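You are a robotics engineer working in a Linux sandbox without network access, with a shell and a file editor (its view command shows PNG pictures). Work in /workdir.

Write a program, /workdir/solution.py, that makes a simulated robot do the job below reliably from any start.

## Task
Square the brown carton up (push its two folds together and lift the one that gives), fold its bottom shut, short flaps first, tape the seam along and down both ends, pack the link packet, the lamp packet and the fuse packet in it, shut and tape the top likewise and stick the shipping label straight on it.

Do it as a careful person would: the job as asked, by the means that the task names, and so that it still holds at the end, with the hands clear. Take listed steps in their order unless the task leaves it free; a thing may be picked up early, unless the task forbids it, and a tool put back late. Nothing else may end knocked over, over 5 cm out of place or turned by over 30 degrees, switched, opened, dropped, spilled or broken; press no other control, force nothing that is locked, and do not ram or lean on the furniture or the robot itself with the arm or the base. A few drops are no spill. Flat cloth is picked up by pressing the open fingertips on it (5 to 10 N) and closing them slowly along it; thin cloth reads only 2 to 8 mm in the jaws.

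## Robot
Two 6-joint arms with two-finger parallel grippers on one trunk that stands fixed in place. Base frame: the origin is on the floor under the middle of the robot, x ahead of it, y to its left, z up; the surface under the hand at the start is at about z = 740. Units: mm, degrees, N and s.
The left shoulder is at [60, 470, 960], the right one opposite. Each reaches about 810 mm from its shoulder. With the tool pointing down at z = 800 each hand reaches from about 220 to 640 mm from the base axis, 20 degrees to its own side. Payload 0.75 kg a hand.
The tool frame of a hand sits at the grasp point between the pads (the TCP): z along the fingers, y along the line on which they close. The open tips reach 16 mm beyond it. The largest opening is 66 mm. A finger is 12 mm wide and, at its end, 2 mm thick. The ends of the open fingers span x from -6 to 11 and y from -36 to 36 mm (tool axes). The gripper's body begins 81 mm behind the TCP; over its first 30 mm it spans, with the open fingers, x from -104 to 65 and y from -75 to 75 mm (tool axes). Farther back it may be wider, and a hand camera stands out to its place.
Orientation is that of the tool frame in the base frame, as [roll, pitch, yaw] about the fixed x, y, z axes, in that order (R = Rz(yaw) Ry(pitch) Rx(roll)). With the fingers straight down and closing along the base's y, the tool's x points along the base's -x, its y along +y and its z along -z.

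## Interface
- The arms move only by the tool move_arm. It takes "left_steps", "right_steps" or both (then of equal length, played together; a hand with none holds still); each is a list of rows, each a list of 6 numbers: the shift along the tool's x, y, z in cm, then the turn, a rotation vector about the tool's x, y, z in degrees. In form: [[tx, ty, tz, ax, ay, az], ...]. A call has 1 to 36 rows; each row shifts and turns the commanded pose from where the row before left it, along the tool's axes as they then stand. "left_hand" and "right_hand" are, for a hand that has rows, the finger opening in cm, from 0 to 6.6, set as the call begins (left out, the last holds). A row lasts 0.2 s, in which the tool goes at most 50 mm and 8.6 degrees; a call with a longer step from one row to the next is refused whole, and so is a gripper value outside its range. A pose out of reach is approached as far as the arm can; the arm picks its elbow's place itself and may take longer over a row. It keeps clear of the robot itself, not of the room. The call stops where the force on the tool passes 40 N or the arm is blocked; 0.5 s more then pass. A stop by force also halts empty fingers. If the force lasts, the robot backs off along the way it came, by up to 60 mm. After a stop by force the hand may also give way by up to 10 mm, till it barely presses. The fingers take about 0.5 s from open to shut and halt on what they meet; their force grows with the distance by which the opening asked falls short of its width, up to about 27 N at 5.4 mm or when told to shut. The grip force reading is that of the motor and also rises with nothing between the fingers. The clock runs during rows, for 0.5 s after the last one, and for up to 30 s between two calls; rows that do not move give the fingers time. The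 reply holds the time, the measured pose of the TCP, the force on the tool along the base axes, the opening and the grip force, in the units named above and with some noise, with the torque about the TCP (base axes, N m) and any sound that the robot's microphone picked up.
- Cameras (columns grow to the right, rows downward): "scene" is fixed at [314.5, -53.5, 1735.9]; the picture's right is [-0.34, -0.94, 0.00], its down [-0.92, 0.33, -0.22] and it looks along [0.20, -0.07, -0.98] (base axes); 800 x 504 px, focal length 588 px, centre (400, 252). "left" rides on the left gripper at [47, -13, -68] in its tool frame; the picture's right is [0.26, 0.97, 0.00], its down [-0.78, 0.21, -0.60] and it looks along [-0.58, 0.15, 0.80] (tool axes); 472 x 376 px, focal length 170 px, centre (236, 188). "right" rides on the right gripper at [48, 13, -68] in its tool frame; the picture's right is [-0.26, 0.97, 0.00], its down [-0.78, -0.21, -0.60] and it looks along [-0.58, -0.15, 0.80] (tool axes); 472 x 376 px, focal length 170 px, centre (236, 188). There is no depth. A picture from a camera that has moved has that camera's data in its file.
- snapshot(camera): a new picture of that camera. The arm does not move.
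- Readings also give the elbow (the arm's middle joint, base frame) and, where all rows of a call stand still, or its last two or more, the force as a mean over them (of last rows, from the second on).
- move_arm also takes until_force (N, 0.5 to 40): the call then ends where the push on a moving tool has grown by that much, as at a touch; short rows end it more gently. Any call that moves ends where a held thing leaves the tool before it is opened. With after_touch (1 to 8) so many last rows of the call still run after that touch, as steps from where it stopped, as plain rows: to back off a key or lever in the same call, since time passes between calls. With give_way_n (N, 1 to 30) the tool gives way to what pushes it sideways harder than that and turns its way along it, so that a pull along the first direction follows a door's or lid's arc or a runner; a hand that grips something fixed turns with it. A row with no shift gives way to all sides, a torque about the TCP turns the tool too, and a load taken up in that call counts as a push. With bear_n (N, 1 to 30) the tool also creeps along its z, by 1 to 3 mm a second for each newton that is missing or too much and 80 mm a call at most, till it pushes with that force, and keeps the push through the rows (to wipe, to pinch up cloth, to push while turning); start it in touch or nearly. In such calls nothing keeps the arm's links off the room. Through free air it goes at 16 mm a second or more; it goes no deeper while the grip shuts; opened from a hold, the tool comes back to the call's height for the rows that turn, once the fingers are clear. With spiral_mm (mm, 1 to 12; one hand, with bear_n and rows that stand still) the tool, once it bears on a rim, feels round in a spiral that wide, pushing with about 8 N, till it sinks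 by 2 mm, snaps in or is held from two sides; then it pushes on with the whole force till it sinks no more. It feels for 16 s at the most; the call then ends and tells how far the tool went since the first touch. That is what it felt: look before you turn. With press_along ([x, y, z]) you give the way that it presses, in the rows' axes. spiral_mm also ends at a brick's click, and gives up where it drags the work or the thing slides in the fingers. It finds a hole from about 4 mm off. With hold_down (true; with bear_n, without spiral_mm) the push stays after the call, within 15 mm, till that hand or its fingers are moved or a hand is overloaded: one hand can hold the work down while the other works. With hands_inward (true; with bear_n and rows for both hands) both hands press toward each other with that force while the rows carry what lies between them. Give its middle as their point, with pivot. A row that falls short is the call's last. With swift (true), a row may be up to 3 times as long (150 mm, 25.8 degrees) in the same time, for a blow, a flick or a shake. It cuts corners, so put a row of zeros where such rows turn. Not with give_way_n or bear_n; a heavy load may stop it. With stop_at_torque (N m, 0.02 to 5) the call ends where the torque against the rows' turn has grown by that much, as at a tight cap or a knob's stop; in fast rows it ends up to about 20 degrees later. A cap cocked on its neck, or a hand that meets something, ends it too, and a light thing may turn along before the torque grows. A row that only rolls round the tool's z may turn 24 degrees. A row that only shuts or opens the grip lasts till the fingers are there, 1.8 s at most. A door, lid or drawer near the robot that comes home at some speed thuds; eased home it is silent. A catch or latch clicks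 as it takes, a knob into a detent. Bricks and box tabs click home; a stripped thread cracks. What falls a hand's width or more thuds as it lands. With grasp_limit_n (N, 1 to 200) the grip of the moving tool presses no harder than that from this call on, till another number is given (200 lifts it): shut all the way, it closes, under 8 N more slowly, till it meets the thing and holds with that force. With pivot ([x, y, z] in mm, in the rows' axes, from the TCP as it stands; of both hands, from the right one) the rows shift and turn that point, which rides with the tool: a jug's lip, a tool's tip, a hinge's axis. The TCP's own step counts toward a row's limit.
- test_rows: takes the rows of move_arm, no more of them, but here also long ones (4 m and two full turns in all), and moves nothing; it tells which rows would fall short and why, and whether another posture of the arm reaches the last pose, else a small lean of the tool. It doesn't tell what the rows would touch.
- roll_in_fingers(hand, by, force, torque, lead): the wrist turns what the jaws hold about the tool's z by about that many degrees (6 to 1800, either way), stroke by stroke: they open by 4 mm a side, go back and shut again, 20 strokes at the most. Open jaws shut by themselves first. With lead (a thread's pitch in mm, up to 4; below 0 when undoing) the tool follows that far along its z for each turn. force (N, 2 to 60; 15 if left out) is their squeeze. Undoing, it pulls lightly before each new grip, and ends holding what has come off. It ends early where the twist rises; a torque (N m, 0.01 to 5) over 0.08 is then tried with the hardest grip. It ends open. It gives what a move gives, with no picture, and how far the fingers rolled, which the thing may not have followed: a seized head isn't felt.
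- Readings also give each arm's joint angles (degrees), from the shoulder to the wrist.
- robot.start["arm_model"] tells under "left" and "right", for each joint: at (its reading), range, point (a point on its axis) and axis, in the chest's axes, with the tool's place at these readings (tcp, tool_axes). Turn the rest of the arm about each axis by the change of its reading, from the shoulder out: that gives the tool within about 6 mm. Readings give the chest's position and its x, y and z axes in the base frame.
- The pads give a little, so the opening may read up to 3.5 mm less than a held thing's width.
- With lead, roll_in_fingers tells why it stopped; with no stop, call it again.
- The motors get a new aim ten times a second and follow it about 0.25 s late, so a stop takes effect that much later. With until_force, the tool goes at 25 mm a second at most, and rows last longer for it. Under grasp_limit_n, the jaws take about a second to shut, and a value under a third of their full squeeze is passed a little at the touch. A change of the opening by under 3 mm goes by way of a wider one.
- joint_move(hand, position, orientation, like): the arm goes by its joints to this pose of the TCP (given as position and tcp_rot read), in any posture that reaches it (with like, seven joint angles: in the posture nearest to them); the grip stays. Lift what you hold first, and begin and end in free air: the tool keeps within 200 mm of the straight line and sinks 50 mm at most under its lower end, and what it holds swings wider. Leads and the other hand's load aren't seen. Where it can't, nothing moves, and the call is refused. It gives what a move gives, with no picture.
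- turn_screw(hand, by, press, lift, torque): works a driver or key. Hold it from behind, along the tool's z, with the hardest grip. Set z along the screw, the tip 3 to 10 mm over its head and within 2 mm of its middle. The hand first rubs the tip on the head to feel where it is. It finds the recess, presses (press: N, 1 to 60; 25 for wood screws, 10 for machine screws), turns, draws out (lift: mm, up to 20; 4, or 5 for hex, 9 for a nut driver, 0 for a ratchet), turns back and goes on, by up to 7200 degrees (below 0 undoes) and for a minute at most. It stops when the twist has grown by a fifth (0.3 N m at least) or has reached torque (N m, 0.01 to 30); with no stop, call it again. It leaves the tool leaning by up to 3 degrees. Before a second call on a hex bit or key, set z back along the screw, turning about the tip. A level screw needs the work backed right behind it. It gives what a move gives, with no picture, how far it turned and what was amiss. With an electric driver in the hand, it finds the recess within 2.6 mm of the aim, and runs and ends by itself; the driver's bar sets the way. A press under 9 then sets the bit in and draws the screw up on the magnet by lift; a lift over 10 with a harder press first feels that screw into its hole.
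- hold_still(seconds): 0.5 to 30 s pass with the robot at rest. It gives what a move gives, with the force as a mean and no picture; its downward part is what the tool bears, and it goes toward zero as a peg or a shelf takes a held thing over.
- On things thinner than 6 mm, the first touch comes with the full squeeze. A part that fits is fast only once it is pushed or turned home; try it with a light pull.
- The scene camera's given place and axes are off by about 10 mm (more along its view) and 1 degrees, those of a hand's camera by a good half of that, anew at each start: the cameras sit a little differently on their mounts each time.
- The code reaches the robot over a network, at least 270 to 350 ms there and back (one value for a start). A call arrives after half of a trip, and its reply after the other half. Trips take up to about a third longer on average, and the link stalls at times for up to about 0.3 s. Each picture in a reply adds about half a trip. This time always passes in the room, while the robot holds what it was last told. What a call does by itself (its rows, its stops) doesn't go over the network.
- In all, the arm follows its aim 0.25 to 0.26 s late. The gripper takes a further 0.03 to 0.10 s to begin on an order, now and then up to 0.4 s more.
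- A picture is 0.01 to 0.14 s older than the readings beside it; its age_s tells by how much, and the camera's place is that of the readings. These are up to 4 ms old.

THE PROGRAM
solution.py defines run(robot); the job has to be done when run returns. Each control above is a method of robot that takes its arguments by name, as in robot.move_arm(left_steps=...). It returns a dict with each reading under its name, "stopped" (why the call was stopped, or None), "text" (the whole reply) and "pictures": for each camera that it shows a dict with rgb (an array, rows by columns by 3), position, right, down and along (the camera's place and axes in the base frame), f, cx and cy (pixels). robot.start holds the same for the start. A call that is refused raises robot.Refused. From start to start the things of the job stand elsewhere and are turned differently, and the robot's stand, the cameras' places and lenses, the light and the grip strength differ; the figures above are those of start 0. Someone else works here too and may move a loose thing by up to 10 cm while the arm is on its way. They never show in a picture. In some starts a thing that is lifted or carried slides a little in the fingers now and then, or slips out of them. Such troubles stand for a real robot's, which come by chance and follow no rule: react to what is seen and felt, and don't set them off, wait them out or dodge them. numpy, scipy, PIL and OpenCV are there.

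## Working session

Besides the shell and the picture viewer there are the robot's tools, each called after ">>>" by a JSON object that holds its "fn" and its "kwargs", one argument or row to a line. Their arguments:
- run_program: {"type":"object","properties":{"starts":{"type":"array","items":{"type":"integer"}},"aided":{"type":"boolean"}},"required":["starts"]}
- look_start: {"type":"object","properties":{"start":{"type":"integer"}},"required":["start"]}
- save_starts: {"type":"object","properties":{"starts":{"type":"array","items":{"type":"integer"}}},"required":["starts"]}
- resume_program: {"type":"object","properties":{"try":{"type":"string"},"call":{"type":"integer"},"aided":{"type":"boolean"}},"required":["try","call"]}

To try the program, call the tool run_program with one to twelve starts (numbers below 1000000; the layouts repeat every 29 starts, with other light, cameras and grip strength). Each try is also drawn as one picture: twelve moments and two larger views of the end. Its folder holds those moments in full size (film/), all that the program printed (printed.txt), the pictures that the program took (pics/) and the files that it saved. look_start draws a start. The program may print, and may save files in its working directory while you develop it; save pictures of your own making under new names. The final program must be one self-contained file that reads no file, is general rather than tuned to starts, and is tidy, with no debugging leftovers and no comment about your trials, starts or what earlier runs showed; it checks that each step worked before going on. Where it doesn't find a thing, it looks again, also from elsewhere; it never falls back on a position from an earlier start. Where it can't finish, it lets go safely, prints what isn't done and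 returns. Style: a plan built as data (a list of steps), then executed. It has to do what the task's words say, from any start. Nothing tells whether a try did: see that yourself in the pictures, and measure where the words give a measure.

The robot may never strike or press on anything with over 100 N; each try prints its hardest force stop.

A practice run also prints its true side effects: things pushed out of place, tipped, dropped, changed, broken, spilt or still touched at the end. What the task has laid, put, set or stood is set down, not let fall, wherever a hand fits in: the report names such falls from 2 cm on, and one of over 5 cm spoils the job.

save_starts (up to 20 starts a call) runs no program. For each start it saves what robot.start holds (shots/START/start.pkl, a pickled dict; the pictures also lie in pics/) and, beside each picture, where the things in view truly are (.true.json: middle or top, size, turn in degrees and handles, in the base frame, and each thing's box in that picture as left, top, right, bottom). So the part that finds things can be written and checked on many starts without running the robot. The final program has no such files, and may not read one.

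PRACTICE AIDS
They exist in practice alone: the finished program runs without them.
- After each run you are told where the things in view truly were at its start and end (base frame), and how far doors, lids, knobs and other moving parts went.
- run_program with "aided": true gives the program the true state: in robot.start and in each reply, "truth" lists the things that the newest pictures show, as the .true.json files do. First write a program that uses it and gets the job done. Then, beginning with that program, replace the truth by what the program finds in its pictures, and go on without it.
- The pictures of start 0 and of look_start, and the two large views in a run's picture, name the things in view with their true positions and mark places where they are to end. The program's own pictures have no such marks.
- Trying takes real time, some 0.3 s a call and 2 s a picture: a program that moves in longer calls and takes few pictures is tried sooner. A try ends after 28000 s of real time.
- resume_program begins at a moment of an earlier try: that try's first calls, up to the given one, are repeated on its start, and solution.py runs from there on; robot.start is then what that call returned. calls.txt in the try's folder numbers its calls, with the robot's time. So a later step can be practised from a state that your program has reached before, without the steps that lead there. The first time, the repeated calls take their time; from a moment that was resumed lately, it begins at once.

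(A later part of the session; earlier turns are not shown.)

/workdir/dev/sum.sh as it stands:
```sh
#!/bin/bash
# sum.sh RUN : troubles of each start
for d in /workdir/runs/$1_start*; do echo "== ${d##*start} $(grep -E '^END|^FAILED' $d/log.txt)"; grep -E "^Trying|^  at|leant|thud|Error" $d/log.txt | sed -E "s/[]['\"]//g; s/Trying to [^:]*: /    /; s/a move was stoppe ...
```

>>> {"fn": "run_program", "kwargs": {
  "starts": [3,4,7,10,11,12,15,16,17,34,14,13],
  "aided": true
}}

```text
start 3: the program ran to its end; ended at 1123 s after 625 calls; force stops 0; side effects: none; picture: runs/059_start3/film.png
truly, at the start (base frame, mm): link packet middle [482.0, 71.0, 757.0], turned 67.0 degrees; brown carton inside top [514.0, -161.0, 813.0], turned -102.0 degrees; lamp packet middle [592.0, 225.0, 759.0], turned -55.0 degrees; fuse packet middle [441.0, 210.0, 755.0], turned 119.0 degrees; shipping label middle [609.0, 62.0, 815.0], turned -98.0 degrees; brown carton back bottom flap middle [444.0, -289.0, 751.0], turned to 0.0 degrees (shut 90.0, open 0.0); brown carton front bottom flap middle [473.0, -152.0, 742.0], turned to 0.0 degrees (shut 90.0, open 0.0); brown carton left bottom flap middle [483.0, -124.0, 748.0], turned to 0.0 degrees (shut 90.0, open 0.0); label feeder middle [641.0, 58.0, 777.0], turned -98.0 degrees; brown carton back wall middle [526.0, -307.0, 751.0], turned to 178.0 degrees (shut 90.0, open 0.0); brown carton left wall middle [561.0, -140.0, 748.0], turned to 2.0 degrees (shut 90.0, open 0.0)
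truly, at the end (base frame, mm): brown carton middle [492.0, -145.0, 790.0], turned -92.0 degrees; shipping label middle [384.0, -141.0, 840.0], turned 179.0 degrees; red tape gun middle [584.0, -547.0, 769.0], turned 17.0 degrees; brown carton right wall middle [417.0, -245.0, 790.0], turned to 89.3 degrees (shut 90.0, open 0.0); brown carton right top flap middle [418.0, -210.0, 834.0], turned to 89.8 degrees (shut 90.0, open 0.0)
truly, parts that move: brown carton back bottom flap turns from 90 (shut) to 0 (open) degrees: 0 at the start, -0.8 to 90.3 on the way, 90 at the end; brown carton front bottom flap turns from 90 (shut) to 0 (open) degrees: 0 at the start, -3.6 to 90.4 on the way, 90 at the end; brown carton left bottom flap turns from 90 (shut) to 0 (open) degrees: 0 at the start, 0 to 104 on the way, 89.7 at the end; brown carton back wall turns from 90 (shut) to 0 (open) degrees: 178 at the start, 45 to 178 on the way, 90.7 at the end; brown carton left wall turns from 90 (shut) to 0 (open) degrees: 2 at the start, 2 to 135 on the way, 89.3 at the end; brown carton right bottom flap turns from 90 (shut) to 0 (open) degrees: -0 at the start, -0 to 113.5 on the way, 89.7 at the end; brown carton left top flap turns from 90 (shut) to 0 (open) degrees: 0 at the start, 0 to 95.6 on the way, 89.8 at the end; brown carton front top flap turns from 90 (shut) to 0 (open) degrees: 0 at the start, -1.2 to 90.4 on the way, 90.2 at the end

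start 4: the program ran to its end; ended at 1160 s after 636 calls; force stops 0; side effects: none; picture: runs/059_start4/film.png
truly, at the start (base frame, mm): brown carton middle [398.0, -224.0, 742.0], turned -82.0 degrees; link packet middle [512.0, 19.0, 757.0], turned 142.0 degrees; brown carton inside top [356.0, -230.0, 813.0], turned -82.0 degrees; lamp packet middle [505.0, 176.0, 759.0], turned 14.0 degrees; fuse packet middle [389.0, 21.0, 755.0], turned -100.0 degrees; shipping label middle [630.0, 99.0, 815.0], turned -76.0 degrees; brown carton left bottom flap middle [315.0, -206.0, 748.0], turned to 0.0 degrees (shut 90.0, open 0.0); brown carton left wall middle [394.0, -194.0, 748.0], turned to 2.0 degrees (shut 90.0, open 0.0); brown carton front bottom flap middle [315.0, -236.0, 742.0], turned to 0.0 degrees (shut 90.0, open 0.0); brown carton left top flap middle [473.0, -183.0, 748.0], turned to 0.0 degrees (shut 90.0, open 0.0); brown carton back bottom flap middle [335.0, -374.0, 751.0], turned to 0.0 degrees (shut 90.0, open 0.0); brown carton front top flap middle [481.0, -212.0, 742.0], turned to 0.0 degrees (shut 90.0, open 0.0); brown carton back wall middle [418.0, -363.0, 751.0], turned to 178.0 degrees (shut 90.0, open 0.0); brown carton back top flap middle [501.0, -351.0, 751.0], turned to 0.0 degrees (shut 90.0, open 0.0)
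truly, at the end (base frame, mm): brown carton middle [452.0, -177.0, 790.0], turned -95.0 degrees; shipping label middle [344.0, -166.0, 840.0], turned 175.0 degrees; red tape gun middle [564.0, -579.0, 789.0], turned 3.0 degrees; brown carton right wall middle [370.0, -274.0, 790.0], turned to 88.1 degrees (shut 90.0, open 0.0); brown carton right top flap middle [373.0, -239.0, 834.0], turned to 89.8 degrees (shut 90.0, open 0.0); brown carton back top flap middle [344.0, -172.0, 838.0], turned to 90.2 degrees (shut 90.0, open 0.0); brown carton front top flap middle [416.0, -174.0, 838.0], turned to 90.1 degrees (shut 90.0, open 0.0)
truly, parts that move: brown carton left bottom flap turns from 90 (shut) to 0 (open) degrees: 0 at the start, 0 to 107.3 on the way, 89.7 at the end; brown carton left wall turns from 90 (shut) to 0 (open) degrees: 2 at the start, 2 to 135 on the way, 88.1 at the end; brown carton front bottom flap turns from 90 (shut) to 0 (open) degrees: 0 at the start, -0.1 to 90.4 on the way, 89.9 at the end; brown carton left top flap turns from 90 (shut) to 0 (open) degrees: 0 at the start, 0 to 111.7 on the way, 89.8 at the end; brown carton back bottom flap turns from 90 (shut) to 0 (open) degrees: 0 at the start, 0 to 90.3 on the way, 90 at the end; brown carton front top flap turns from 90 (shut) to 0 (open) degrees: 0 at the start, -1.8 to 90.3 on the way, 90.1 at the end; brown carton back wall turns from 90 (shut) to 0 (open) degrees: 178 at the start, 45 to 178 on the way, 91.9 at the end; brown carton back top flap turns from 90 (shut) to 0 (open) degrees: 0 at the start, -0.9 to 90.4 on the way, 90.2 at the end

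start 7: the program ran to its end; ended at 1108 s after 612 calls; force stops 0; side effects: none; picture: runs/059_start7/film.png
truly, at the start (base frame, mm): link packet middle [372.0, 25.0, 757.0], turned 34.0 degrees; brown carton inside top [527.0, -158.0, 813.0], turned -137.0 degrees; lamp packet middle [537.0, 59.0, 759.0], turned -88.0 degrees; fuse packet middle [376.0, 155.0, 755.0], turned 71.0 degrees; shipping label middle [647.0, 72.0, 815.0], turned -61.0 degrees; brown carton back bottom flap middle [397.0, -224.0, 751.0], turned to 0.0 degrees (shut 90.0, open 0.0); brown carton right bottom flap middle [378.0, -248.0, 744.0], turned to -0.0 degrees (shut 90.0, open 0.0); brown carton back wall middle [455.0, -285.0, 751.0], turned to 178.0 degrees (shut 90.0, open 0.0); brown carton front bottom flap middle [499.0, -128.0, 742.0], turned to 0.0 degrees (shut 90.0, open 0.0); brown carton left bottom flap middle [523.0, -110.0, 748.0], turned to 0.0 degrees (shut 90.0, open 0.0); brown carton left wall middle [578.0, -168.0, 748.0], turned to 2.0 degrees (shut 90.0, open 0.0); brown carton back top flap middle [512.0, -346.0, 751.0], turned to 0.0 degrees (shut 90.0, open 0.0); brown carton front top flap middle [614.0, -250.0, 742.0], turned to 0.0 degrees (shut 90.0, open 0.0); label feeder middle [676.0, 88.0, 777.0], turned -61.0 degrees; brown carton left top flap middle [633.0, -226.0, 748.0], turned to 0.0 degrees (shut 90.0, open 0.0)
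truly, at the end (base frame, mm): brown carton middle [455.0, -146.0, 790.0], turned -66.0 degrees; shipping label middle [356.0, -192.0, 840.0], turned -155.0 degrees; red tape gun middle [497.0, -523.0, 769.0], turned 5.0 degrees; brown carton right top flap middle [416.0, -237.0, 834.0], turned to 89.8 degrees (shut 90.0, open 0.0); brown carton right wall middle [432.0, -270.0, 790.0], turned to 89.0 degrees (shut 90.0, open 0.0); brown carton back top flap middle [357.0, -193.0, 838.0], turned to 90.1 degrees (shut 90.0, open 0.0); brown carton back wall middle [325.0, -208.0, 790.0], turned to 91.0 degrees (shut 90.0, open 0.0); brown carton front top flap middle [422.0, -161.0, 838.0], turned to 90.1 degrees (shut 90.0, open 0.0)
truly, parts that move: brown carton back bottom flap turns from 90 (shut) to 0 (open) degrees: 0 at the start, 0 to 90.3 on the way, 90 at the end; brown carton right bottom flap turns from 90 (shut) to 0 (open) degrees: -0 at the start, -0 to 121.2 on the way, 89.7 at the end; brown carton back wall turns from 90 (shut) to 0 (open) degrees: 178 at the start, 45 to 178 on the way, 91 at the end; brown carton front bottom flap turns from 90 (shut) to 0 (open) degrees: 0 at the start, -0.7 to 90.3 on the way, 90 at the end; brown carton left bottom flap turns from 90 (shut) to 0 (open) degrees: 0 at the start, 0 to 109.3 on the way, 89.7 at the end; brown carton left wall turns from 90 (shut) to 0 (open) degrees: 2 at the start, 2 to 135 on the way, 89 at the end; brown carton back top flap turns from 90 (shut) to 0 (open) degrees: 0 at the start, -1.1 to 90.4 on the way, 90.1 at the end; brown carton front top flap turns from 90 (shut) to 0 (open) degrees: 0 at the start, -1.3 to 90.3 on the way, 90.1 at the end

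start 10: the program ran to its end; ended at 699 s after 408 calls; force stops 0; side effects: ks lamp on the floor; ks lamp was dropped, not set down; picture: runs/059_start10/film.png
truly, at the start (base frame, mm): link packet middle [381.0, 52.0, 757.0], turned 133.0 degrees; brown carton inside top [372.0, -157.0, 813.0], turned -113.0 degrees; lamp packet middle [527.0, 128.0, 759.0], turned -160.0 degrees; fuse packet middle [390.0, 245.0, 755.0], turned -112.0 degrees; shipping label middle [615.0, 95.0, 815.0], turned -97.0 degrees; brown carton back wall middle [355.0, -302.0, 751.0], turned to 178.0 degrees (shut 90.0, open 0.0); brown carton left wall middle [423.0, -146.0, 748.0], turned to 2.0 degrees (shut 90.0, open 0.0); brown carton front top flap middle [488.0, -207.0, 742.0], turned to 0.0 degrees (shut 90.0, open 0.0); brown carton left top flap middle [496.0, -178.0, 748.0], turned to 0.0 degrees (shut 90.0, open 0.0); brown carton back top flap middle [432.0, -335.0, 751.0], turned to 0.0 degrees (shut 90.0, open 0.0); brown carton front bottom flap middle [334.0, -140.0, 742.0], turned to 0.0 degrees (shut 90.0, open 0.0); brown carton left bottom flap middle [349.0, -114.0, 748.0], turned to 0.0 degrees (shut 90.0, open 0.0); brown carton back bottom flap middle [278.0, -269.0, 751.0], turned to 0.0 degrees (shut 90.0, open 0.0); red tape gun middle [492.0, -500.0, 769.0], turned 6.0 degrees; carton leaflet middle [779.0, -257.0, 873.0], turned -90.0 degrees; label feeder middle [647.0, 91.0, 777.0], turned -97.0 degrees
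truly, at the end (base frame, mm): brown carton middle [436.0, -5.0, 790.0], turned -92.0 degrees; link packet middle [371.0, -34.0, 765.0], turned 91.0 degrees; brown carton inside top [364.0, -3.0, 748.0], turned -92.0 degrees; fuse packet middle [390.0, 245.0, 755.0], turned -112.0 degrees; shipping label middle [615.0, 95.0, 815.0], turned -97.0 degrees; red tape gun middle [491.0, -499.0, 769.0], turned 8.0 degrees; brown carton left top flap middle [368.0, 96.0, 870.0], turned to 0.0 degrees (shut 90.0, open 0.0); brown carton left wall middle [367.0, 96.0, 790.0], turned to 87.7 degrees (shut 90.0, open 0.0); brown carton back top flap middle [293.0, -6.0, 874.0], turned to 1.3 degrees (shut 90.0, open 0.0); brown carton left bottom flap middle [367.0, 61.0, 746.0], turned to 89.8 degrees (shut 90.0, open 0.0); brown carton front top flap middle [436.0, -5.0, 874.0], turned to 0.3 degrees (shut 90.0, open 0.0)
truly, parts that move: brown carton back wall turns from 90 (shut) to 0 (open) degrees: 178 at the start, 45 to 178 on the way, 92.3 at the end; brown carton left wall turns from 90 (shut) to 0 (open) degrees: 2 at the start, 2 to 135 on the way, 87.7 at the end; brown carton front top flap turns from 90 (shut) to 0 (open) degrees: 0 at the start, -1 to 2.4 on the way, 0.3 at the end; brown carton left top flap turns from 90 (shut) to 0 (open) degrees: 0 at the start, 0 to 0 on the way, 0 at the end; brown carton back top flap turns from 90 (shut) to 0 (open) degrees: 0 at the start, -0.6 to 2.3 on the way, 1.3 at the end; brown carton front bottom flap turns from 90 (shut) to 0 (open) degrees: 0 at the start, -0.1 to 90.4 on the way, 90.1 at the end; brown carton left bottom flap turns from 90 (shut) to 0 (open) degrees: 0 at the start, 0 to 105 on the way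, 89.8 at the end; brown carton back bottom flap turns from 90 (shut) to 0 (open) degrees: 0 at the start, 0 to 90.3 on the way, 89.7 at the end

start 11: the program ran to its end; ended at 1097 s after 595 calls; force stops 0; side effects: none; picture: runs/059_start11/film.png
truly, at the start (base frame, mm): brown carton middle [542.0, -241.0, 742.0], turned -84.0 degrees; link packet middle [449.0, -50.0, 757.0], turned -179.0 degrees; brown carton inside top [500.0, -246.0, 813.0], turned -84.0 degrees; lamp packet middle [504.0, 99.0, 759.0], turned 174.0 degrees; fuse packet middle [393.0, 161.0, 755.0], turned 45.0 degrees; shipping label middle [640.0, 76.0, 815.0], turned -72.0 degrees; brown carton back bottom flap middle [474.0, -390.0, 751.0], turned to 0.0 degrees (shut 90.0, open 0.0); brown carton back wall middle [557.0, -380.0, 751.0], turned to 178.0 degrees (shut 90.0, open 0.0); brown carton front bottom flap middle [458.0, -251.0, 742.0], turned to 0.0 degrees (shut 90.0, open 0.0); brown carton left bottom flap middle [459.0, -220.0, 748.0], turned to 0.0 degrees (shut 90.0, open 0.0); brown carton left wall middle [538.0, -211.0, 748.0], turned to 2.0 degrees (shut 90.0, open 0.0); red tape gun middle [511.0, -556.0, 769.0], turned -3.0 degrees; brown carton back top flap middle [641.0, -371.0, 751.0], turned to 0.0 degrees (shut 90.0, open 0.0); brown carton front top flap middle [625.0, -232.0, 742.0], turned to 0.0 degrees (shut 90.0, open 0.0); brown carton left top flap middle [618.0, -202.0, 748.0], turned to 0.0 degrees (shut 90.0, open 0.0); label feeder middle [672.0, 87.0, 777.0], turned -72.0 degrees
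truly, at the end (base frame, mm): brown carton middle [462.0, -160.0, 790.0], turned -81.0 degrees; shipping label middle [355.0, -175.0, 840.0], turned -172.0 degrees; red tape gun middle [515.0, -557.0, 769.0], turned -2.0 degrees; brown carton right wall middle [406.0, -274.0, 790.0], turned to 88.4 degrees (shut 90.0, open 0.0); brown carton right top flap middle [400.0, -239.0, 834.0], turned to 89.8 degrees (shut 90.0, open 0.0); brown carton back top flap middle [356.0, -180.0, 838.0], turned to 90.2 degrees (shut 90.0, open 0.0); brown carton back wall middle [320.0, -186.0, 790.0], turned to 91.6 degrees (shut 90.0, open 0.0); brown carton front top flap middle [427.0, -166.0, 838.0], turned to 90.2 degrees (shut 90.0, open 0.0)
truly, parts that move: brown carton back bottom flap turns from 90 (shut) to 0 (open) degrees: 0 at the start, 0 to 90.4 on the way, 90 at the end; brown carton back wall turns from 90 (shut) to 0 (open) degrees: 178 at the start, 45 to 178 on the way, 91.6 at the end; brown carton front bottom flap turns from 90 (shut) to 0 (open) degrees: 0 at the start, -2.2 to 90.3 on the way, 90 at the end; brown carton left bottom flap turns from 90 (shut) to 0 (open) degrees: 0 at the start, 0 to 106.6 on the way, 89.7 at the end; brown carton left wall turns from 90 (shut) to 0 (open) degrees: 2 at the start, 2 to 135 on the way, 88.4 at the end; brown carton back top flap turns from 90 (shut) to 0 (open) degrees: 0 at the start, -1 to 90.4 on the way, 90.2 at the end; brown carton front top flap turns from 90 (shut) to 0 (open) degrees: 0 at the start, -0.7 to 90.3 on the way, 90.2 at the end; brown carton left top flap turns from 90 (shut) to 0 (open) degrees: 0 at the start, 0 to 112.4 on the way, 89.8 at the end

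start 12: the program ran to its end; ended at 1144 s after 634 calls; force stops 0; side effects: none; picture: runs/059_start12/film.png
truly, at the start (base frame, mm): brown carton middle [351.0, -215.0, 742.0], turned -61.0 degrees; link packet middle [391.0, 0.0, 757.0], turned 98.0 degrees; brown carton inside top [314.0, -236.0, 813.0], turned -61.0 degrees; lamp packet middle [465.0, 164.0, 759.0], turned -20.0 degrees; fuse packet middle [261.0, 149.0, 755.0], turned 144.0 degrees; shipping label middle [521.0, 20.0, 815.0], turned -101.0 degrees; brown carton back wall middle [419.0, -338.0, 751.0], turned to 178.0 degrees (shut 90.0, open 0.0); brown carton back bottom flap middle [346.0, -378.0, 751.0], turned to 0.0 degrees (shut 90.0, open 0.0); brown carton back top flap middle [492.0, -297.0, 751.0], turned to 0.0 degrees (shut 90.0, open 0.0); brown carton front bottom flap middle [278.0, -256.0, 742.0], turned to 0.0 degrees (shut 90.0, open 0.0); brown carton left wall middle [337.0, -189.0, 748.0], turned to 2.0 degrees (shut 90.0, open 0.0); brown carton left bottom flap middle [267.0, -228.0, 748.0], turned to 0.0 degrees (shut 90.0, open 0.0); brown carton front top flap middle [425.0, -175.0, 742.0], turned to 0.0 degrees (shut 90.0, open 0.0); red tape gun middle [399.0, -548.0, 769.0], turned 20.0 degrees; brown carton left top flap middle [407.0, -150.0, 748.0], turned to 0.0 degrees (shut 90.0, open 0.0); label feeder middle [553.0, 14.0, 777.0], turned -101.0 degrees
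truly, at the end (base frame, mm): brown carton middle [438.0, -173.0, 790.0], turned -93.0 degrees; shipping label middle [330.0, -166.0, 840.0], turned 177.0 degrees; red tape gun middle [399.0, -550.0, 769.0], turned 19.0 degrees; brown carton right wall middle [360.0, -272.0, 790.0], turned to 88.4 degrees (shut 90.0, open 0.0); brown carton right top flap middle [361.0, -236.0, 834.0], turned to 89.8 degrees (shut 90.0, open 0.0); brown carton back top flap middle [330.0, -170.0, 838.0], turned to 90.2 degrees (shut 90.0, open 0.0); brown carton front top flap middle [402.0, -171.0, 838.0], turned to 90.1 degrees (shut 90.0, open 0.0)
truly, parts that move: brown carton back wall turns from 90 (shut) to 0 (open) degrees: 178 at the start, 45 to 178 on the way, 91.6 at the end; brown carton back bottom flap turns from 90 (shut) to 0 (open) degrees: 0 at the start, 0 to 90.3 on the way, 90 at the end; brown carton back top flap turns from 90 (shut) to 0 (open) degrees: 0 at the start, -0.4 to 90.4 on the way, 90.2 at the end; brown carton front bottom flap turns from 90 (shut) to 0 (open) degrees: 0 at the start, 0 to 90.4 on the way, 90 at the end; brown carton left wall turns from 90 (shut) to 0 (open) degrees: 2 at the start, 2 to 135 on the way, 88.4 at the end; brown carton left bottom flap turns from 90 (shut) to 0 (open) degrees: 0 at the start, 0 to 113.8 on the way, 89.7 at the end; brown carton front top flap turns from 90 (shut) to 0 (open) degrees: 0 at the start, -1.5 to 90.3 on the way, 90.1 at the end; brown carton left top flap turns from 90 (shut) to 0 (open) degrees: 0 at the start, 0 to 109.8 on the way, 89.8 at the end

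start 15: the program ran to its end; ended at 1054 s after 582 calls; force stops 0; side effects: none; picture: runs/059_start15/film.png
truly, at the start (base frame, mm): brown carton middle [392.0, -207.0, 742.0], turned -74.0 degrees; link packet middle [426.0, -25.0, 757.0], turned 54.0 degrees; brown carton inside top [351.0, -218.0, 813.0], turned -74.0 degrees; lamp packet middle [626.0, -52.0, 759.0], turned -93.0 degrees; fuse packet middle [375.0, 95.0, 755.0], turned -180.0 degrees; shipping label middle [631.0, 86.0, 815.0], turned -74.0 degrees; brown carton back wall middle [429.0, -342.0, 751.0], turned to 178.0 degrees (shut 90.0, open 0.0); brown carton back bottom flap middle [348.0, -364.0, 751.0], turned to 0.0 degrees (shut 90.0, open 0.0); brown carton back top flap middle [510.0, -319.0, 751.0], turned to 0.0 degrees (shut 90.0, open 0.0); brown carton left wall middle [384.0, -178.0, 748.0], turned to 2.0 degrees (shut 90.0, open 0.0); brown carton left top flap middle [461.0, -156.0, 748.0], turned to 0.0 degrees (shut 90.0, open 0.0); brown carton front bottom flap middle [311.0, -229.0, 742.0], turned to 0.0 degrees (shut 90.0, open 0.0); brown carton left bottom flap middle [307.0, -199.0, 748.0], turned to 0.0 degrees (shut 90.0, open 0.0); brown carton front top flap middle [473.0, -184.0, 742.0], turned to 0.0 degrees (shut 90.0, open 0.0); red tape gun middle [527.0, -519.0, 769.0], turned 14.0 degrees; label feeder middle [663.0, 95.0, 777.0], turned -74.0 degrees
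truly, at the end (base frame, mm): brown carton middle [455.0, -164.0, 790.0], turned -92.0 degrees; shipping label middle [347.0, -160.0, 840.0], turned 179.0 degrees; red tape gun middle [528.0, -519.0, 769.0], turned 14.0 degrees; brown carton right wall middle [380.0, -265.0, 790.0], turned to 88.9 degrees (shut 90.0, open 0.0); brown carton right top flap middle [381.0, -229.0, 834.0], turned to 89.9 degrees (shut 90.0, open 0.0); brown carton back top flap middle [347.0, -163.0, 838.0], turned to 90.2 degrees (shut 90.0, open 0.0); brown carton front top flap middle [419.0, -163.0, 838.0], turned to 90.2 degrees (shut 90.0, open 0.0)
truly, parts that move: brown carton back wall turns from 90 (shut) to 0 (open) degrees: 178 at the start, 45 to 178 on the way, 91.1 at the end; brown carton back bottom flap turns from 90 (shut) to 0 (open) degrees: 0 at the start, 0 to 90.3 on the way, 89.9 at the end; brown carton back top flap turns from 90 (shut) to 0 (open) degrees: 0 at the start, -0.8 to 90.4 on the way, 90.2 at the end; brown carton left wall turns from 90 (shut) to 0 (open) degrees: 2 at the start, 2 to 135 on the way, 88.9 at the end; brown carton left top flap turns from 90 (shut) to 0 (open) degrees: 0 at the start, 0 to 109.4 on the way, 89.9 at the end; brown carton front bottom flap turns from 90 (shut) to 0 (open) degrees: 0 at the start, 0 to 90.4 on the way, 90 at the end; brown carton left bottom flap turns from 90 (shut) to 0 (open) degrees: 0 at the start, 0 to 112.8 on the way, 89.7 at the end; brown carton front top flap turns from 90 (shut) to 0 (open) degrees: 0 at the start, -0.8 to 90.3 on the way, 90.2 at the end

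start 16: the program ran to its end; ended at 1067 s after 600 calls; force stops 0; side effects: none; picture: runs/059_start16/film.png
truly, at the start (base frame, mm): brown carton middle [385.0, -182.0, 742.0], turned -65.0 degrees; link packet middle [371.0, 178.0, 757.0], turned -98.0 degrees; brown carton inside top [347.0, -200.0, 813.0], turned -65.0 degrees; lamp packet middle [502.0, 49.0, 759.0], turned 17.0 degrees; fuse packet middle [379.0, 86.0, 755.0], turned 55.0 degrees; shipping label middle [591.0, 106.0, 815.0], turned -87.0 degrees; brown carton left bottom flap middle [300.0, -189.0, 748.0], turned to 0.0 degrees (shut 90.0, open 0.0); brown carton left wall middle [372.0, -155.0, 748.0], turned to 2.0 degrees (shut 90.0, open 0.0); brown carton front bottom flap middle [309.0, -218.0, 742.0], turned to 0.0 degrees (shut 90.0, open 0.0); brown carton back bottom flap middle [369.0, -344.0, 751.0], turned to 0.0 degrees (shut 90.0, open 0.0); brown carton back wall middle [445.0, -308.0, 751.0], turned to 178.0 degrees (shut 90.0, open 0.0); brown carton left top flap middle [444.0, -121.0, 748.0], turned to 0.0 degrees (shut 90.0, open 0.0); brown carton front top flap middle [461.0, -146.0, 742.0], turned to 0.0 degrees (shut 90.0, open 0.0); brown carton back top flap middle [521.0, -273.0, 751.0], turned to 0.0 degrees (shut 90.0, open 0.0); label feeder middle [624.0, 108.0, 777.0], turned -87.0 degrees; carton leaflet middle [743.0, -216.0, 873.0], turned -93.0 degrees
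truly, at the end (base frame, mm): brown carton middle [430.0, -184.0, 790.0], turned -98.0 degrees; shipping label middle [325.0, -168.0, 840.0], turned 172.0 degrees; red tape gun middle [507.0, -529.0, 769.0], turned -6.0 degrees; brown carton right wall middle [344.0, -275.0, 790.0], turned to 89.6 degrees (shut 90.0, open 0.0); brown carton right top flap middle [349.0, -240.0, 834.0], turned to 89.9 degrees (shut 90.0, open 0.0); brown carton front top flap middle [394.0, -179.0, 838.0], turned to 90.1 degrees (shut 90.0, open 0.0); brown carton back top flap middle [323.0, -170.0, 838.0], turned to 90.2 degrees (shut 90.0, open 0.0)
truly, parts that move: brown carton left bottom flap turns from 90 (shut) to 0 (open) degrees: 0 at the start, 0 to 109.5 on the way, 89.7 at the end; brown carton left wall turns from 90 (shut) to 0 (open) degrees: 2 at the start, 2 to 135 on the way, 89.6 at the end; brown carton front bottom flap turns from 90 (shut) to 0 (open) degrees: 0 at the start, 0 to 90.4 on the way, 90 at the end; brown carton back bottom flap turns from 90 (shut) to 0 (open) degrees: 0 at the start, 0 to 90.3 on the way, 89.8 at the end; brown carton back wall turns from 90 (shut) to 0 (open) degrees: 178 at the start, 45 to 178 on the way, 90.4 at the end; brown carton left top flap turns from 90 (shut) to 0 (open) degrees: 0 at the start, 0 to 110.7 on the way, 89.9 at the end; brown carton front top flap turns from 90 (shut) to 0 (open) degrees: 0 at the start, -1.4 to 90.3 on the way, 90.1 at the end; brown carton back top flap turns from 90 (shut) to 0 (open) degrees: 0 at the start, -0.3 to 90.4 on the way, 90.2 at the end

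start 17: the program ran to its end; ended at 1286 s after 692 calls; force stops 0; side effects: none; picture: runs/059_start17/film.png
truly, at the start (base frame, mm): brown carton middle [429.0, -224.0, 742.0], turned -79.0 degrees; link packet middle [397.0, -30.0, 757.0], turned -91.0 degrees; brown carton inside top [388.0, -232.0, 813.0], turned -79.0 degrees; lamp packet middle [450.0, 132.0, 759.0], turned 19.0 degrees; fuse packet middle [327.0, 136.0, 755.0], turned -6.0 degrees; shipping label middle [564.0, 44.0, 815.0], turned -93.0 degrees; brown carton back bottom flap middle [373.0, -377.0, 751.0], turned to 0.0 degrees (shut 90.0, open 0.0); brown carton back wall middle [455.0, -361.0, 751.0], turned to 178.0 degrees (shut 90.0, open 0.0); brown carton front bottom flap middle [347.0, -240.0, 742.0], turned to 0.0 degrees (shut 90.0, open 0.0); brown carton left bottom flap middle [345.0, -209.0, 748.0], turned to 0.0 degrees (shut 90.0, open 0.0); brown carton back top flap middle [538.0, -345.0, 751.0], turned to 0.0 degrees (shut 90.0, open 0.0); brown carton left wall middle [423.0, -194.0, 748.0], turned to 2.0 degrees (shut 90.0, open 0.0); brown carton front top flap middle [511.0, -208.0, 742.0], turned to 0.0 degrees (shut 90.0, open 0.0); brown carton left top flap middle [502.0, -179.0, 748.0], turned to 0.0 degrees (shut 90.0, open 0.0); label feeder middle [597.0, 42.0, 777.0], turned -93.0 degrees; red tape gun middle [499.0, -575.0, 769.0], turned 22.0 degrees
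truly, at the end (base frame, mm): brown carton middle [443.0, -172.0, 790.0], turned -91.0 degrees; shipping label middle [336.0, -170.0, 840.0], turned -180.0 degrees; red tape gun middle [500.0, -573.0, 769.0], turned 22.0 degrees; brown carton right wall middle [369.0, -274.0, 790.0], turned to 88.8 degrees (shut 90.0, open 0.0); brown carton right top flap middle [369.0, -238.0, 834.0], turned to 89.9 degrees (shut 90.0, open 0.0); brown carton back top flap middle [335.0, -173.0, 838.0], turned to 90.2 degrees (shut 90.0, open 0.0); brown carton front top flap middle [407.0, -171.0, 838.0], turned to 90.0 degrees (shut 90.0, open 0.0)
truly, parts that move: brown carton back bottom flap turns from 90 (shut) to 0 (open) degrees: 0 at the start, 0 to 90.3 on the way, 89.7 at the end; brown carton back wall turns from 90 (shut) to 0 (open) degrees: 178 at the start, 45 to 178 on the way, 91.2 at the end; brown carton front bottom flap turns from 90 (shut) to 0 (open) degrees: 0 at the start, 0 to 90.4 on the way, 90 at the end; brown carton left bottom flap turns from 90 (shut) to 0 (open) degrees: 0 at the start, 0 to 113.3 on the way, 89.7 at the end; brown carton back top flap turns from 90 (shut) to 0 (open) degrees: 0 at the start, -0.6 to 90.4 on the way, 90.2 at the end; brown carton left wall turns from 90 (shut) to 0 (open) degrees: 2 at the start, 2 to 135 on the way, 88.8 at the end; brown carton front top flap turns from 90 (shut) to 0 (open) degrees: 0 at the start, -1.2 to 90.3 on the way, 90 at the end; brown carton left top flap turns from 90 (shut) to 0 (open) degrees: 0 at the start, 0 to 112.7 on the way, 89.9 at the end

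start 34: the program ran to its end; ended at 253 s after 123 calls; force stops 0; side effects: none; picture: runs/059_start34/film.png
truly, at the start (base frame, mm): brown carton middle [406.0, -207.0, 742.0], turned -58.0 degrees; link packet middle [562.0, -110.0, 757.0], turned 27.0 degrees; brown carton inside top [370.0, -229.0, 813.0], turned -58.0 degrees; lamp packet middle [302.0, 115.0, 759.0], turned -9.0 degrees; fuse packet middle [438.0, -8.0, 755.0], turned -60.0 degrees; shipping label middle [487.0, 144.0, 815.0], turned -93.0 degrees; brown carton left wall middle [390.0, -182.0, 748.0], turned to 2.0 degrees (shut 90.0, open 0.0); brown carton left bottom flap middle [322.0, -224.0, 748.0], turned to 0.0 degrees (shut 90.0, open 0.0); brown carton front bottom flap middle [335.0, -251.0, 742.0], turned to 0.0 degrees (shut 90.0, open 0.0); brown carton back wall middle [479.0, -327.0, 751.0], turned to 178.0 degrees (shut 90.0, open 0.0); brown carton back bottom flap middle [408.0, -370.0, 751.0], turned to 0.0 degrees (shut 90.0, open 0.0); brown carton left top flap middle [458.0, -140.0, 748.0], turned to 0.0 degrees (shut 90.0, open 0.0); brown carton front top flap middle [477.0, -163.0, 742.0], turned to 0.0 degrees (shut 90.0, open 0.0); brown carton back top flap middle [551.0, -283.0, 751.0], turned to 0.0 degrees (shut 90.0, open 0.0); label feeder middle [520.0, 142.0, 777.0], turned -93.0 degrees; carton leaflet middle [734.0, -290.0, 873.0], turned -90.0 degrees
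truly, at the end (base frame, mm): brown carton middle [406.0, -207.0, 742.0], turned -58.0 degrees; link packet middle [331.0, 162.0, 787.0], turned 179.0 degrees; brown carton inside top [370.0, -229.0, 813.0], turned -58.0 degrees; lamp packet middle [241.0, 229.0, 759.0], turned 0.0 degrees; fuse packet middle [317.0, 187.0, 755.0], turned 0.0 degrees; shipping label middle [487.0, 144.0, 815.0], turned -93.0 degrees; red tape gun middle [450.0, -566.0, 769.0], turned 14.0 degrees; brown carton back bottom flap middle [408.0, -370.0, 751.0], turned to 0.0 degrees (shut 90.0, open 0.0); brown carton back wall middle [479.0, -327.0, 751.0], turned to 178.0 degrees (shut 90.0, open 0.0); label feeder middle [520.0, 142.0, 777.0], turned -93.0 degrees; brown carton front bottom flap middle [335.0, -251.0, 742.0], turned to 0.0 degrees (shut 90.0, open 0.0); brown carton left bottom flap middle [322.0, -224.0, 748.0], turned to 0.0 degrees (shut 90.0, open 0.0); brown carton back top flap middle [551.0, -283.0, 751.0], turned to 0.0 degrees (shut 90.0, open 0.0)
truly, parts that move: brown carton left wall turns from 90 (shut) to 0 (open) degrees: 2 at the start, 2 to 2 on the way, 2 at the end; brown carton left bottom flap turns from 90 (shut) to 0 (open) degrees: 0 at the start, 0 to 0 on the way, 0 at the end; brown carton front bottom flap turns from 90 (shut) to 0 (open) degrees: 0 at the start, 0 to 0 on the way, 0 at the end; brown carton back wall turns from 90 (shut) to 0 (open) degrees: 178 at the start, 178 to 178 on the way, 178 at the end; brown carton back bottom flap turns from 90 (shut) to 0 (open) degrees: 0 at the start, 0 to 0 on the way, 0 at the end; brown carton left top flap turns from 90 (shut) to 0 (open) degrees: 0 at the start, 0 to 0 on the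 way, 0 at the end; brown carton front top flap turns from 90 (shut) to 0 (open) degrees: 0 at the start, 0 to 0 on the way, 0 at the end; brown carton back top flap turns from 90 (shut) to 0 (open) degrees: 0 at the start, 0 to 0 on the way, 0 at the end

start 14: the program ran to its end; ended at 1583 s after 806 calls; force stops 0; side effects: none; picture: runs/059_start14/film.png
truly, at the start (base frame, mm): brown carton middle [470.0, -190.0, 742.0], turned -90.0 degrees; link packet middle [347.0, 15.0, 757.0], turned -4.0 degrees; brown carton inside top [428.0, -190.0, 813.0], turned -90.0 degrees; lamp packet middle [449.0, 82.0, 759.0], turned 128.0 degrees; fuse packet middle [462.0, 171.0, 755.0], turned 82.0 degrees; shipping label middle [623.0, 40.0, 815.0], turned -90.0 degrees; brown carton left bottom flap middle [390.0, -160.0, 748.0], turned to 0.0 degrees (shut 90.0, open 0.0); brown carton front bottom flap middle [386.0, -190.0, 742.0], turned to 0.0 degrees (shut 90.0, open 0.0); brown carton back bottom flap middle [386.0, -330.0, 751.0], turned to 0.0 degrees (shut 90.0, open 0.0); brown carton left wall middle [470.0, -160.0, 748.0], turned to 2.0 degrees (shut 90.0, open 0.0); brown carton back wall middle [470.0, -330.0, 751.0], turned to 178.0 degrees (shut 90.0, open 0.0); brown carton left top flap middle [550.0, -160.0, 748.0], turned to 0.0 degrees (shut 90.0, open 0.0); brown carton front top flap middle [554.0, -190.0, 742.0], turned to 0.0 degrees (shut 90.0, open 0.0); brown carton back top flap middle [554.0, -330.0, 751.0], turned to 0.0 degrees (shut 90.0, open 0.0); label feeder middle [656.0, 40.0, 777.0], turned -90.0 degrees; red tape gun middle [514.0, -556.0, 769.0], turned 10.0 degrees
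truly, at the end (base frame, mm): brown carton middle [452.0, -172.0, 790.0], turned -92.0 degrees; shipping label middle [342.0, -170.0, 840.0], turned 179.0 degrees; red tape gun middle [511.0, -558.0, 769.0], turned 11.0 degrees; brown carton right wall middle [377.0, -272.0, 790.0], turned to 89.4 degrees (shut 90.0, open 0.0); brown carton right top flap middle [378.0, -237.0, 834.0], turned to 89.9 degrees (shut 90.0, open 0.0); brown carton back top flap middle [344.0, -170.0, 838.0], turned to 90.2 degrees (shut 90.0, open 0.0); brown carton front top flap middle [417.0, -171.0, 838.0], turned to 90.2 degrees (shut 90.0, open 0.0)
truly, parts that move: brown carton left bottom flap turns from 90 (shut) to 0 (open) degrees: 0 at the start, 0 to 106.2 on the way, 89.7 at the end; brown carton front bottom flap turns from 90 (shut) to 0 (open) degrees: 0 at the start, -0.2 to 90.3 on the way, 90 at the end; brown carton back bottom flap turns from 90 (shut) to 0 (open) degrees: 0 at the start, -0.9 to 90.3 on the way, 90 at the end; brown carton left wall turns from 90 (shut) to 0 (open) degrees: 2 at the start, 2 to 135 on the way, 89.4 at the end; brown carton back wall turns from 90 (shut) to 0 (open) degrees: 178 at the start, 45 to 178 on the way, 90.6 at the end; brown carton left top flap turns from 90 (shut) to 0 (open) degrees: 0 at the start, 0 to 111.2 on the way, 89.9 at the end; brown carton front top flap turns from 90 (shut) to 0 (open) degrees: 0 at the start, -1 to 90.3 on the way, 90.2 at the end; brown carton back top flap turns from 90 (shut) to 0 (open) degrees: 0 at the start, -4.9 to 90.4 on the way, 90.2 at the end

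start 13: the program ran to its end; ended at 297 s after 173 calls; force stops 0; side effects: none; picture: runs/059_start13/film.png
truly, at the start (base frame, mm): link packet middle [394.0, -19.0, 757.0], turned 65.0 degrees; brown carton inside top [381.0, -203.0, 813.0], turned -98.0 degrees; lamp packet middle [386.0, 150.0, 759.0], turned 14.0 degrees; fuse packet middle [273.0, 158.0, 755.0], turned -139.0 degrees; shipping label middle [530.0, 17.0, 815.0], turned -90.0 degrees; brown carton back bottom flap middle [321.0, -336.0, 751.0], turned to 0.0 degrees (shut 90.0, open 0.0); brown carton back wall middle [404.0, -347.0, 751.0], turned to 178.0 degrees (shut 90.0, open 0.0); brown carton right bottom flap middle [320.0, -366.0, 744.0], turned to -0.0 degrees (shut 90.0, open 0.0); brown carton right wall middle [399.0, -377.0, 744.0], turned to 2.0 degrees (shut 90.0, open 0.0); brown carton front bottom flap middle [339.0, -197.0, 742.0], turned to 0.0 degrees (shut 90.0, open 0.0); brown carton back top flap middle [487.0, -359.0, 751.0], turned to 0.0 degrees (shut 90.0, open 0.0); brown carton left bottom flap middle [347.0, -168.0, 748.0], turned to 0.0 degrees (shut 90.0, open 0.0); brown carton left wall middle [427.0, -179.0, 748.0], turned to 2.0 degrees (shut 90.0, open 0.0); brown carton right top flap middle [479.0, -388.0, 744.0], turned to -0.0 degrees (shut 90.0, open 0.0); brown carton front top flap middle [506.0, -220.0, 742.0], turned to 0.0 degrees (shut 90.0, open 0.0); brown carton left top flap middle [506.0, -190.0, 748.0], turned to 0.0 degrees (shut 90.0, open 0.0)
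truly, at the end (base frame, mm): link packet middle [455.0, 226.0, 757.0], turned 0.0 degrees; brown carton inside top [381.0, -203.0, 813.0], turned -98.0 degrees; lamp packet middle [232.0, 227.0, 759.0], turned 173.0 degrees; fuse packet middle [313.0, 225.0, 755.0], turned 180.0 degrees; shipping label middle [530.0, 17.0, 815.0], turned -90.0 degrees; red tape gun middle [427.0, -567.0, 769.0], turned 15.0 degrees; brown carton right bottom flap middle [320.0, -366.0, 744.0], turned to -0.0 degrees (shut 90.0, open 0.0); brown carton right wall middle [399.0, -377.0, 744.0], turned to 2.0 degrees (shut 90.0, open 0.0); brown carton back bottom flap middle [321.0, -336.0, 751.0], turned to 0.0 degrees (shut 90.0, open 0.0); brown carton back wall middle [404.0, -347.0, 751.0], turned to 178.0 degrees (shut 90.0, open 0.0); brown carton right top flap middle [479.0, -388.0, 744.0], turned to -0.0 degrees (shut 90.0, open 0.0); brown carton back top flap middle [487.0, -359.0, 751.0], turned to 0.0 degrees (shut 90.0, open 0.0)
truly, parts that move: brown carton back bottom flap turns from 90 (shut) to 0 (open) degrees: 0 at the start, 0 to 0 on the way, 0 at the end; brown carton back wall turns from 90 (shut) to 0 (open) degrees: 178 at the start, 178 to 178 on the way, 178 at the end; brown carton right bottom flap turns from 90 (shut) to 0 (open) degrees: -0 at the start, -0 to -0 on the way, -0 at the end; brown carton right wall turns from 90 (shut) to 0 (open) degrees: 2 at the start, 2 to 2 on the way, 2 at the end; brown carton front bottom flap turns from 90 (shut) to 0 (open) degrees: 0 at the start, 0 to 0 on the way, 0 at the end; brown carton back top flap turns from 90 (shut) to 0 (open) degrees: 0 at the start, 0 to 0 on the way, 0 at the end; brown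 carton left bottom flap turns from 90 (shut) to 0 (open) degrees: 0 at the start, 0 to 0 on the way, 0 at the end; brown carton left wall turns from 90 (shut) to 0 (open) degrees: 2 at the start, 2 to 2 on the way, 2 at the end
```

```bash
cd /workdir; bash dev/sum.sh 059 | cut -c1-220
```

```text
== 10 FAILED
  345 heard: thud
  at pack:153, reach:355, swing:333, follow:315 347
    row 1 (left hand): the held thing left the tool
  at pack:146, make_room:76, find:101 376
    cannot find the lamp.
  at pack:146, make_room:76, find:101 403
    cannot find the lamp.
== 11 END call 595 t 1097
== 12 END call 634 t 1144
  at make_room:81, pick_packet:93 42
    the link packet has moved.
  at square:167, push_folds:129 143
    the folds do not give.
  at square:167, push_folds:129 173
    the folds do not give.
== 13 FAILED
  at make_room:81, pick_packet:93 93
    the fuse packet has moved.
  at make_room:81, pick_packet:95, move:382, play:416 141
    a move was stopped: left hand out of reach, approached as far as the arm can: row 1 (row 1: the arm would meet the robots body
  at make_room:81, pick_packet:100 166
    the lamp packet is not in the fingers.
== 14 END call 806 t 1582
  at square:166, lay_straight:79 170
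    the flat carton does not come to lie straight.
  at square:166, lay_straight:79 262
    the flat carton does not come to lie straight.
== 15 END call 582 t 1054
== 16 END call 600 t 1067
  at pack:151, pick_packet:100 409
    the fuse packet is not in the fingers.
== 17 END call 692 t 1285
  at check_tape:189 539
    tape is missing on the right end.
== 3 END call 625 t 1122
== 34 FAILED
  at make_room:81, pick_packet:100 45
    the lamp packet is not in the fingers.
  at make_room:82, set_packet:110, reach:355, swing:333 107
    row 9 (left hand): the held thing left the tool
  at make_room:80, next_shift:69 117
    there is no way to move the packets aside.
== 4 END call 636 t 1160
  at square:170 128
    the carton has stayed flat.
  at square:167, push_folds:129 169
    the folds do not give.
== 7 END call 612 t 1108
  at pack:151, pick_packet:100 367
    the lamp packet is not in the fingers.
```

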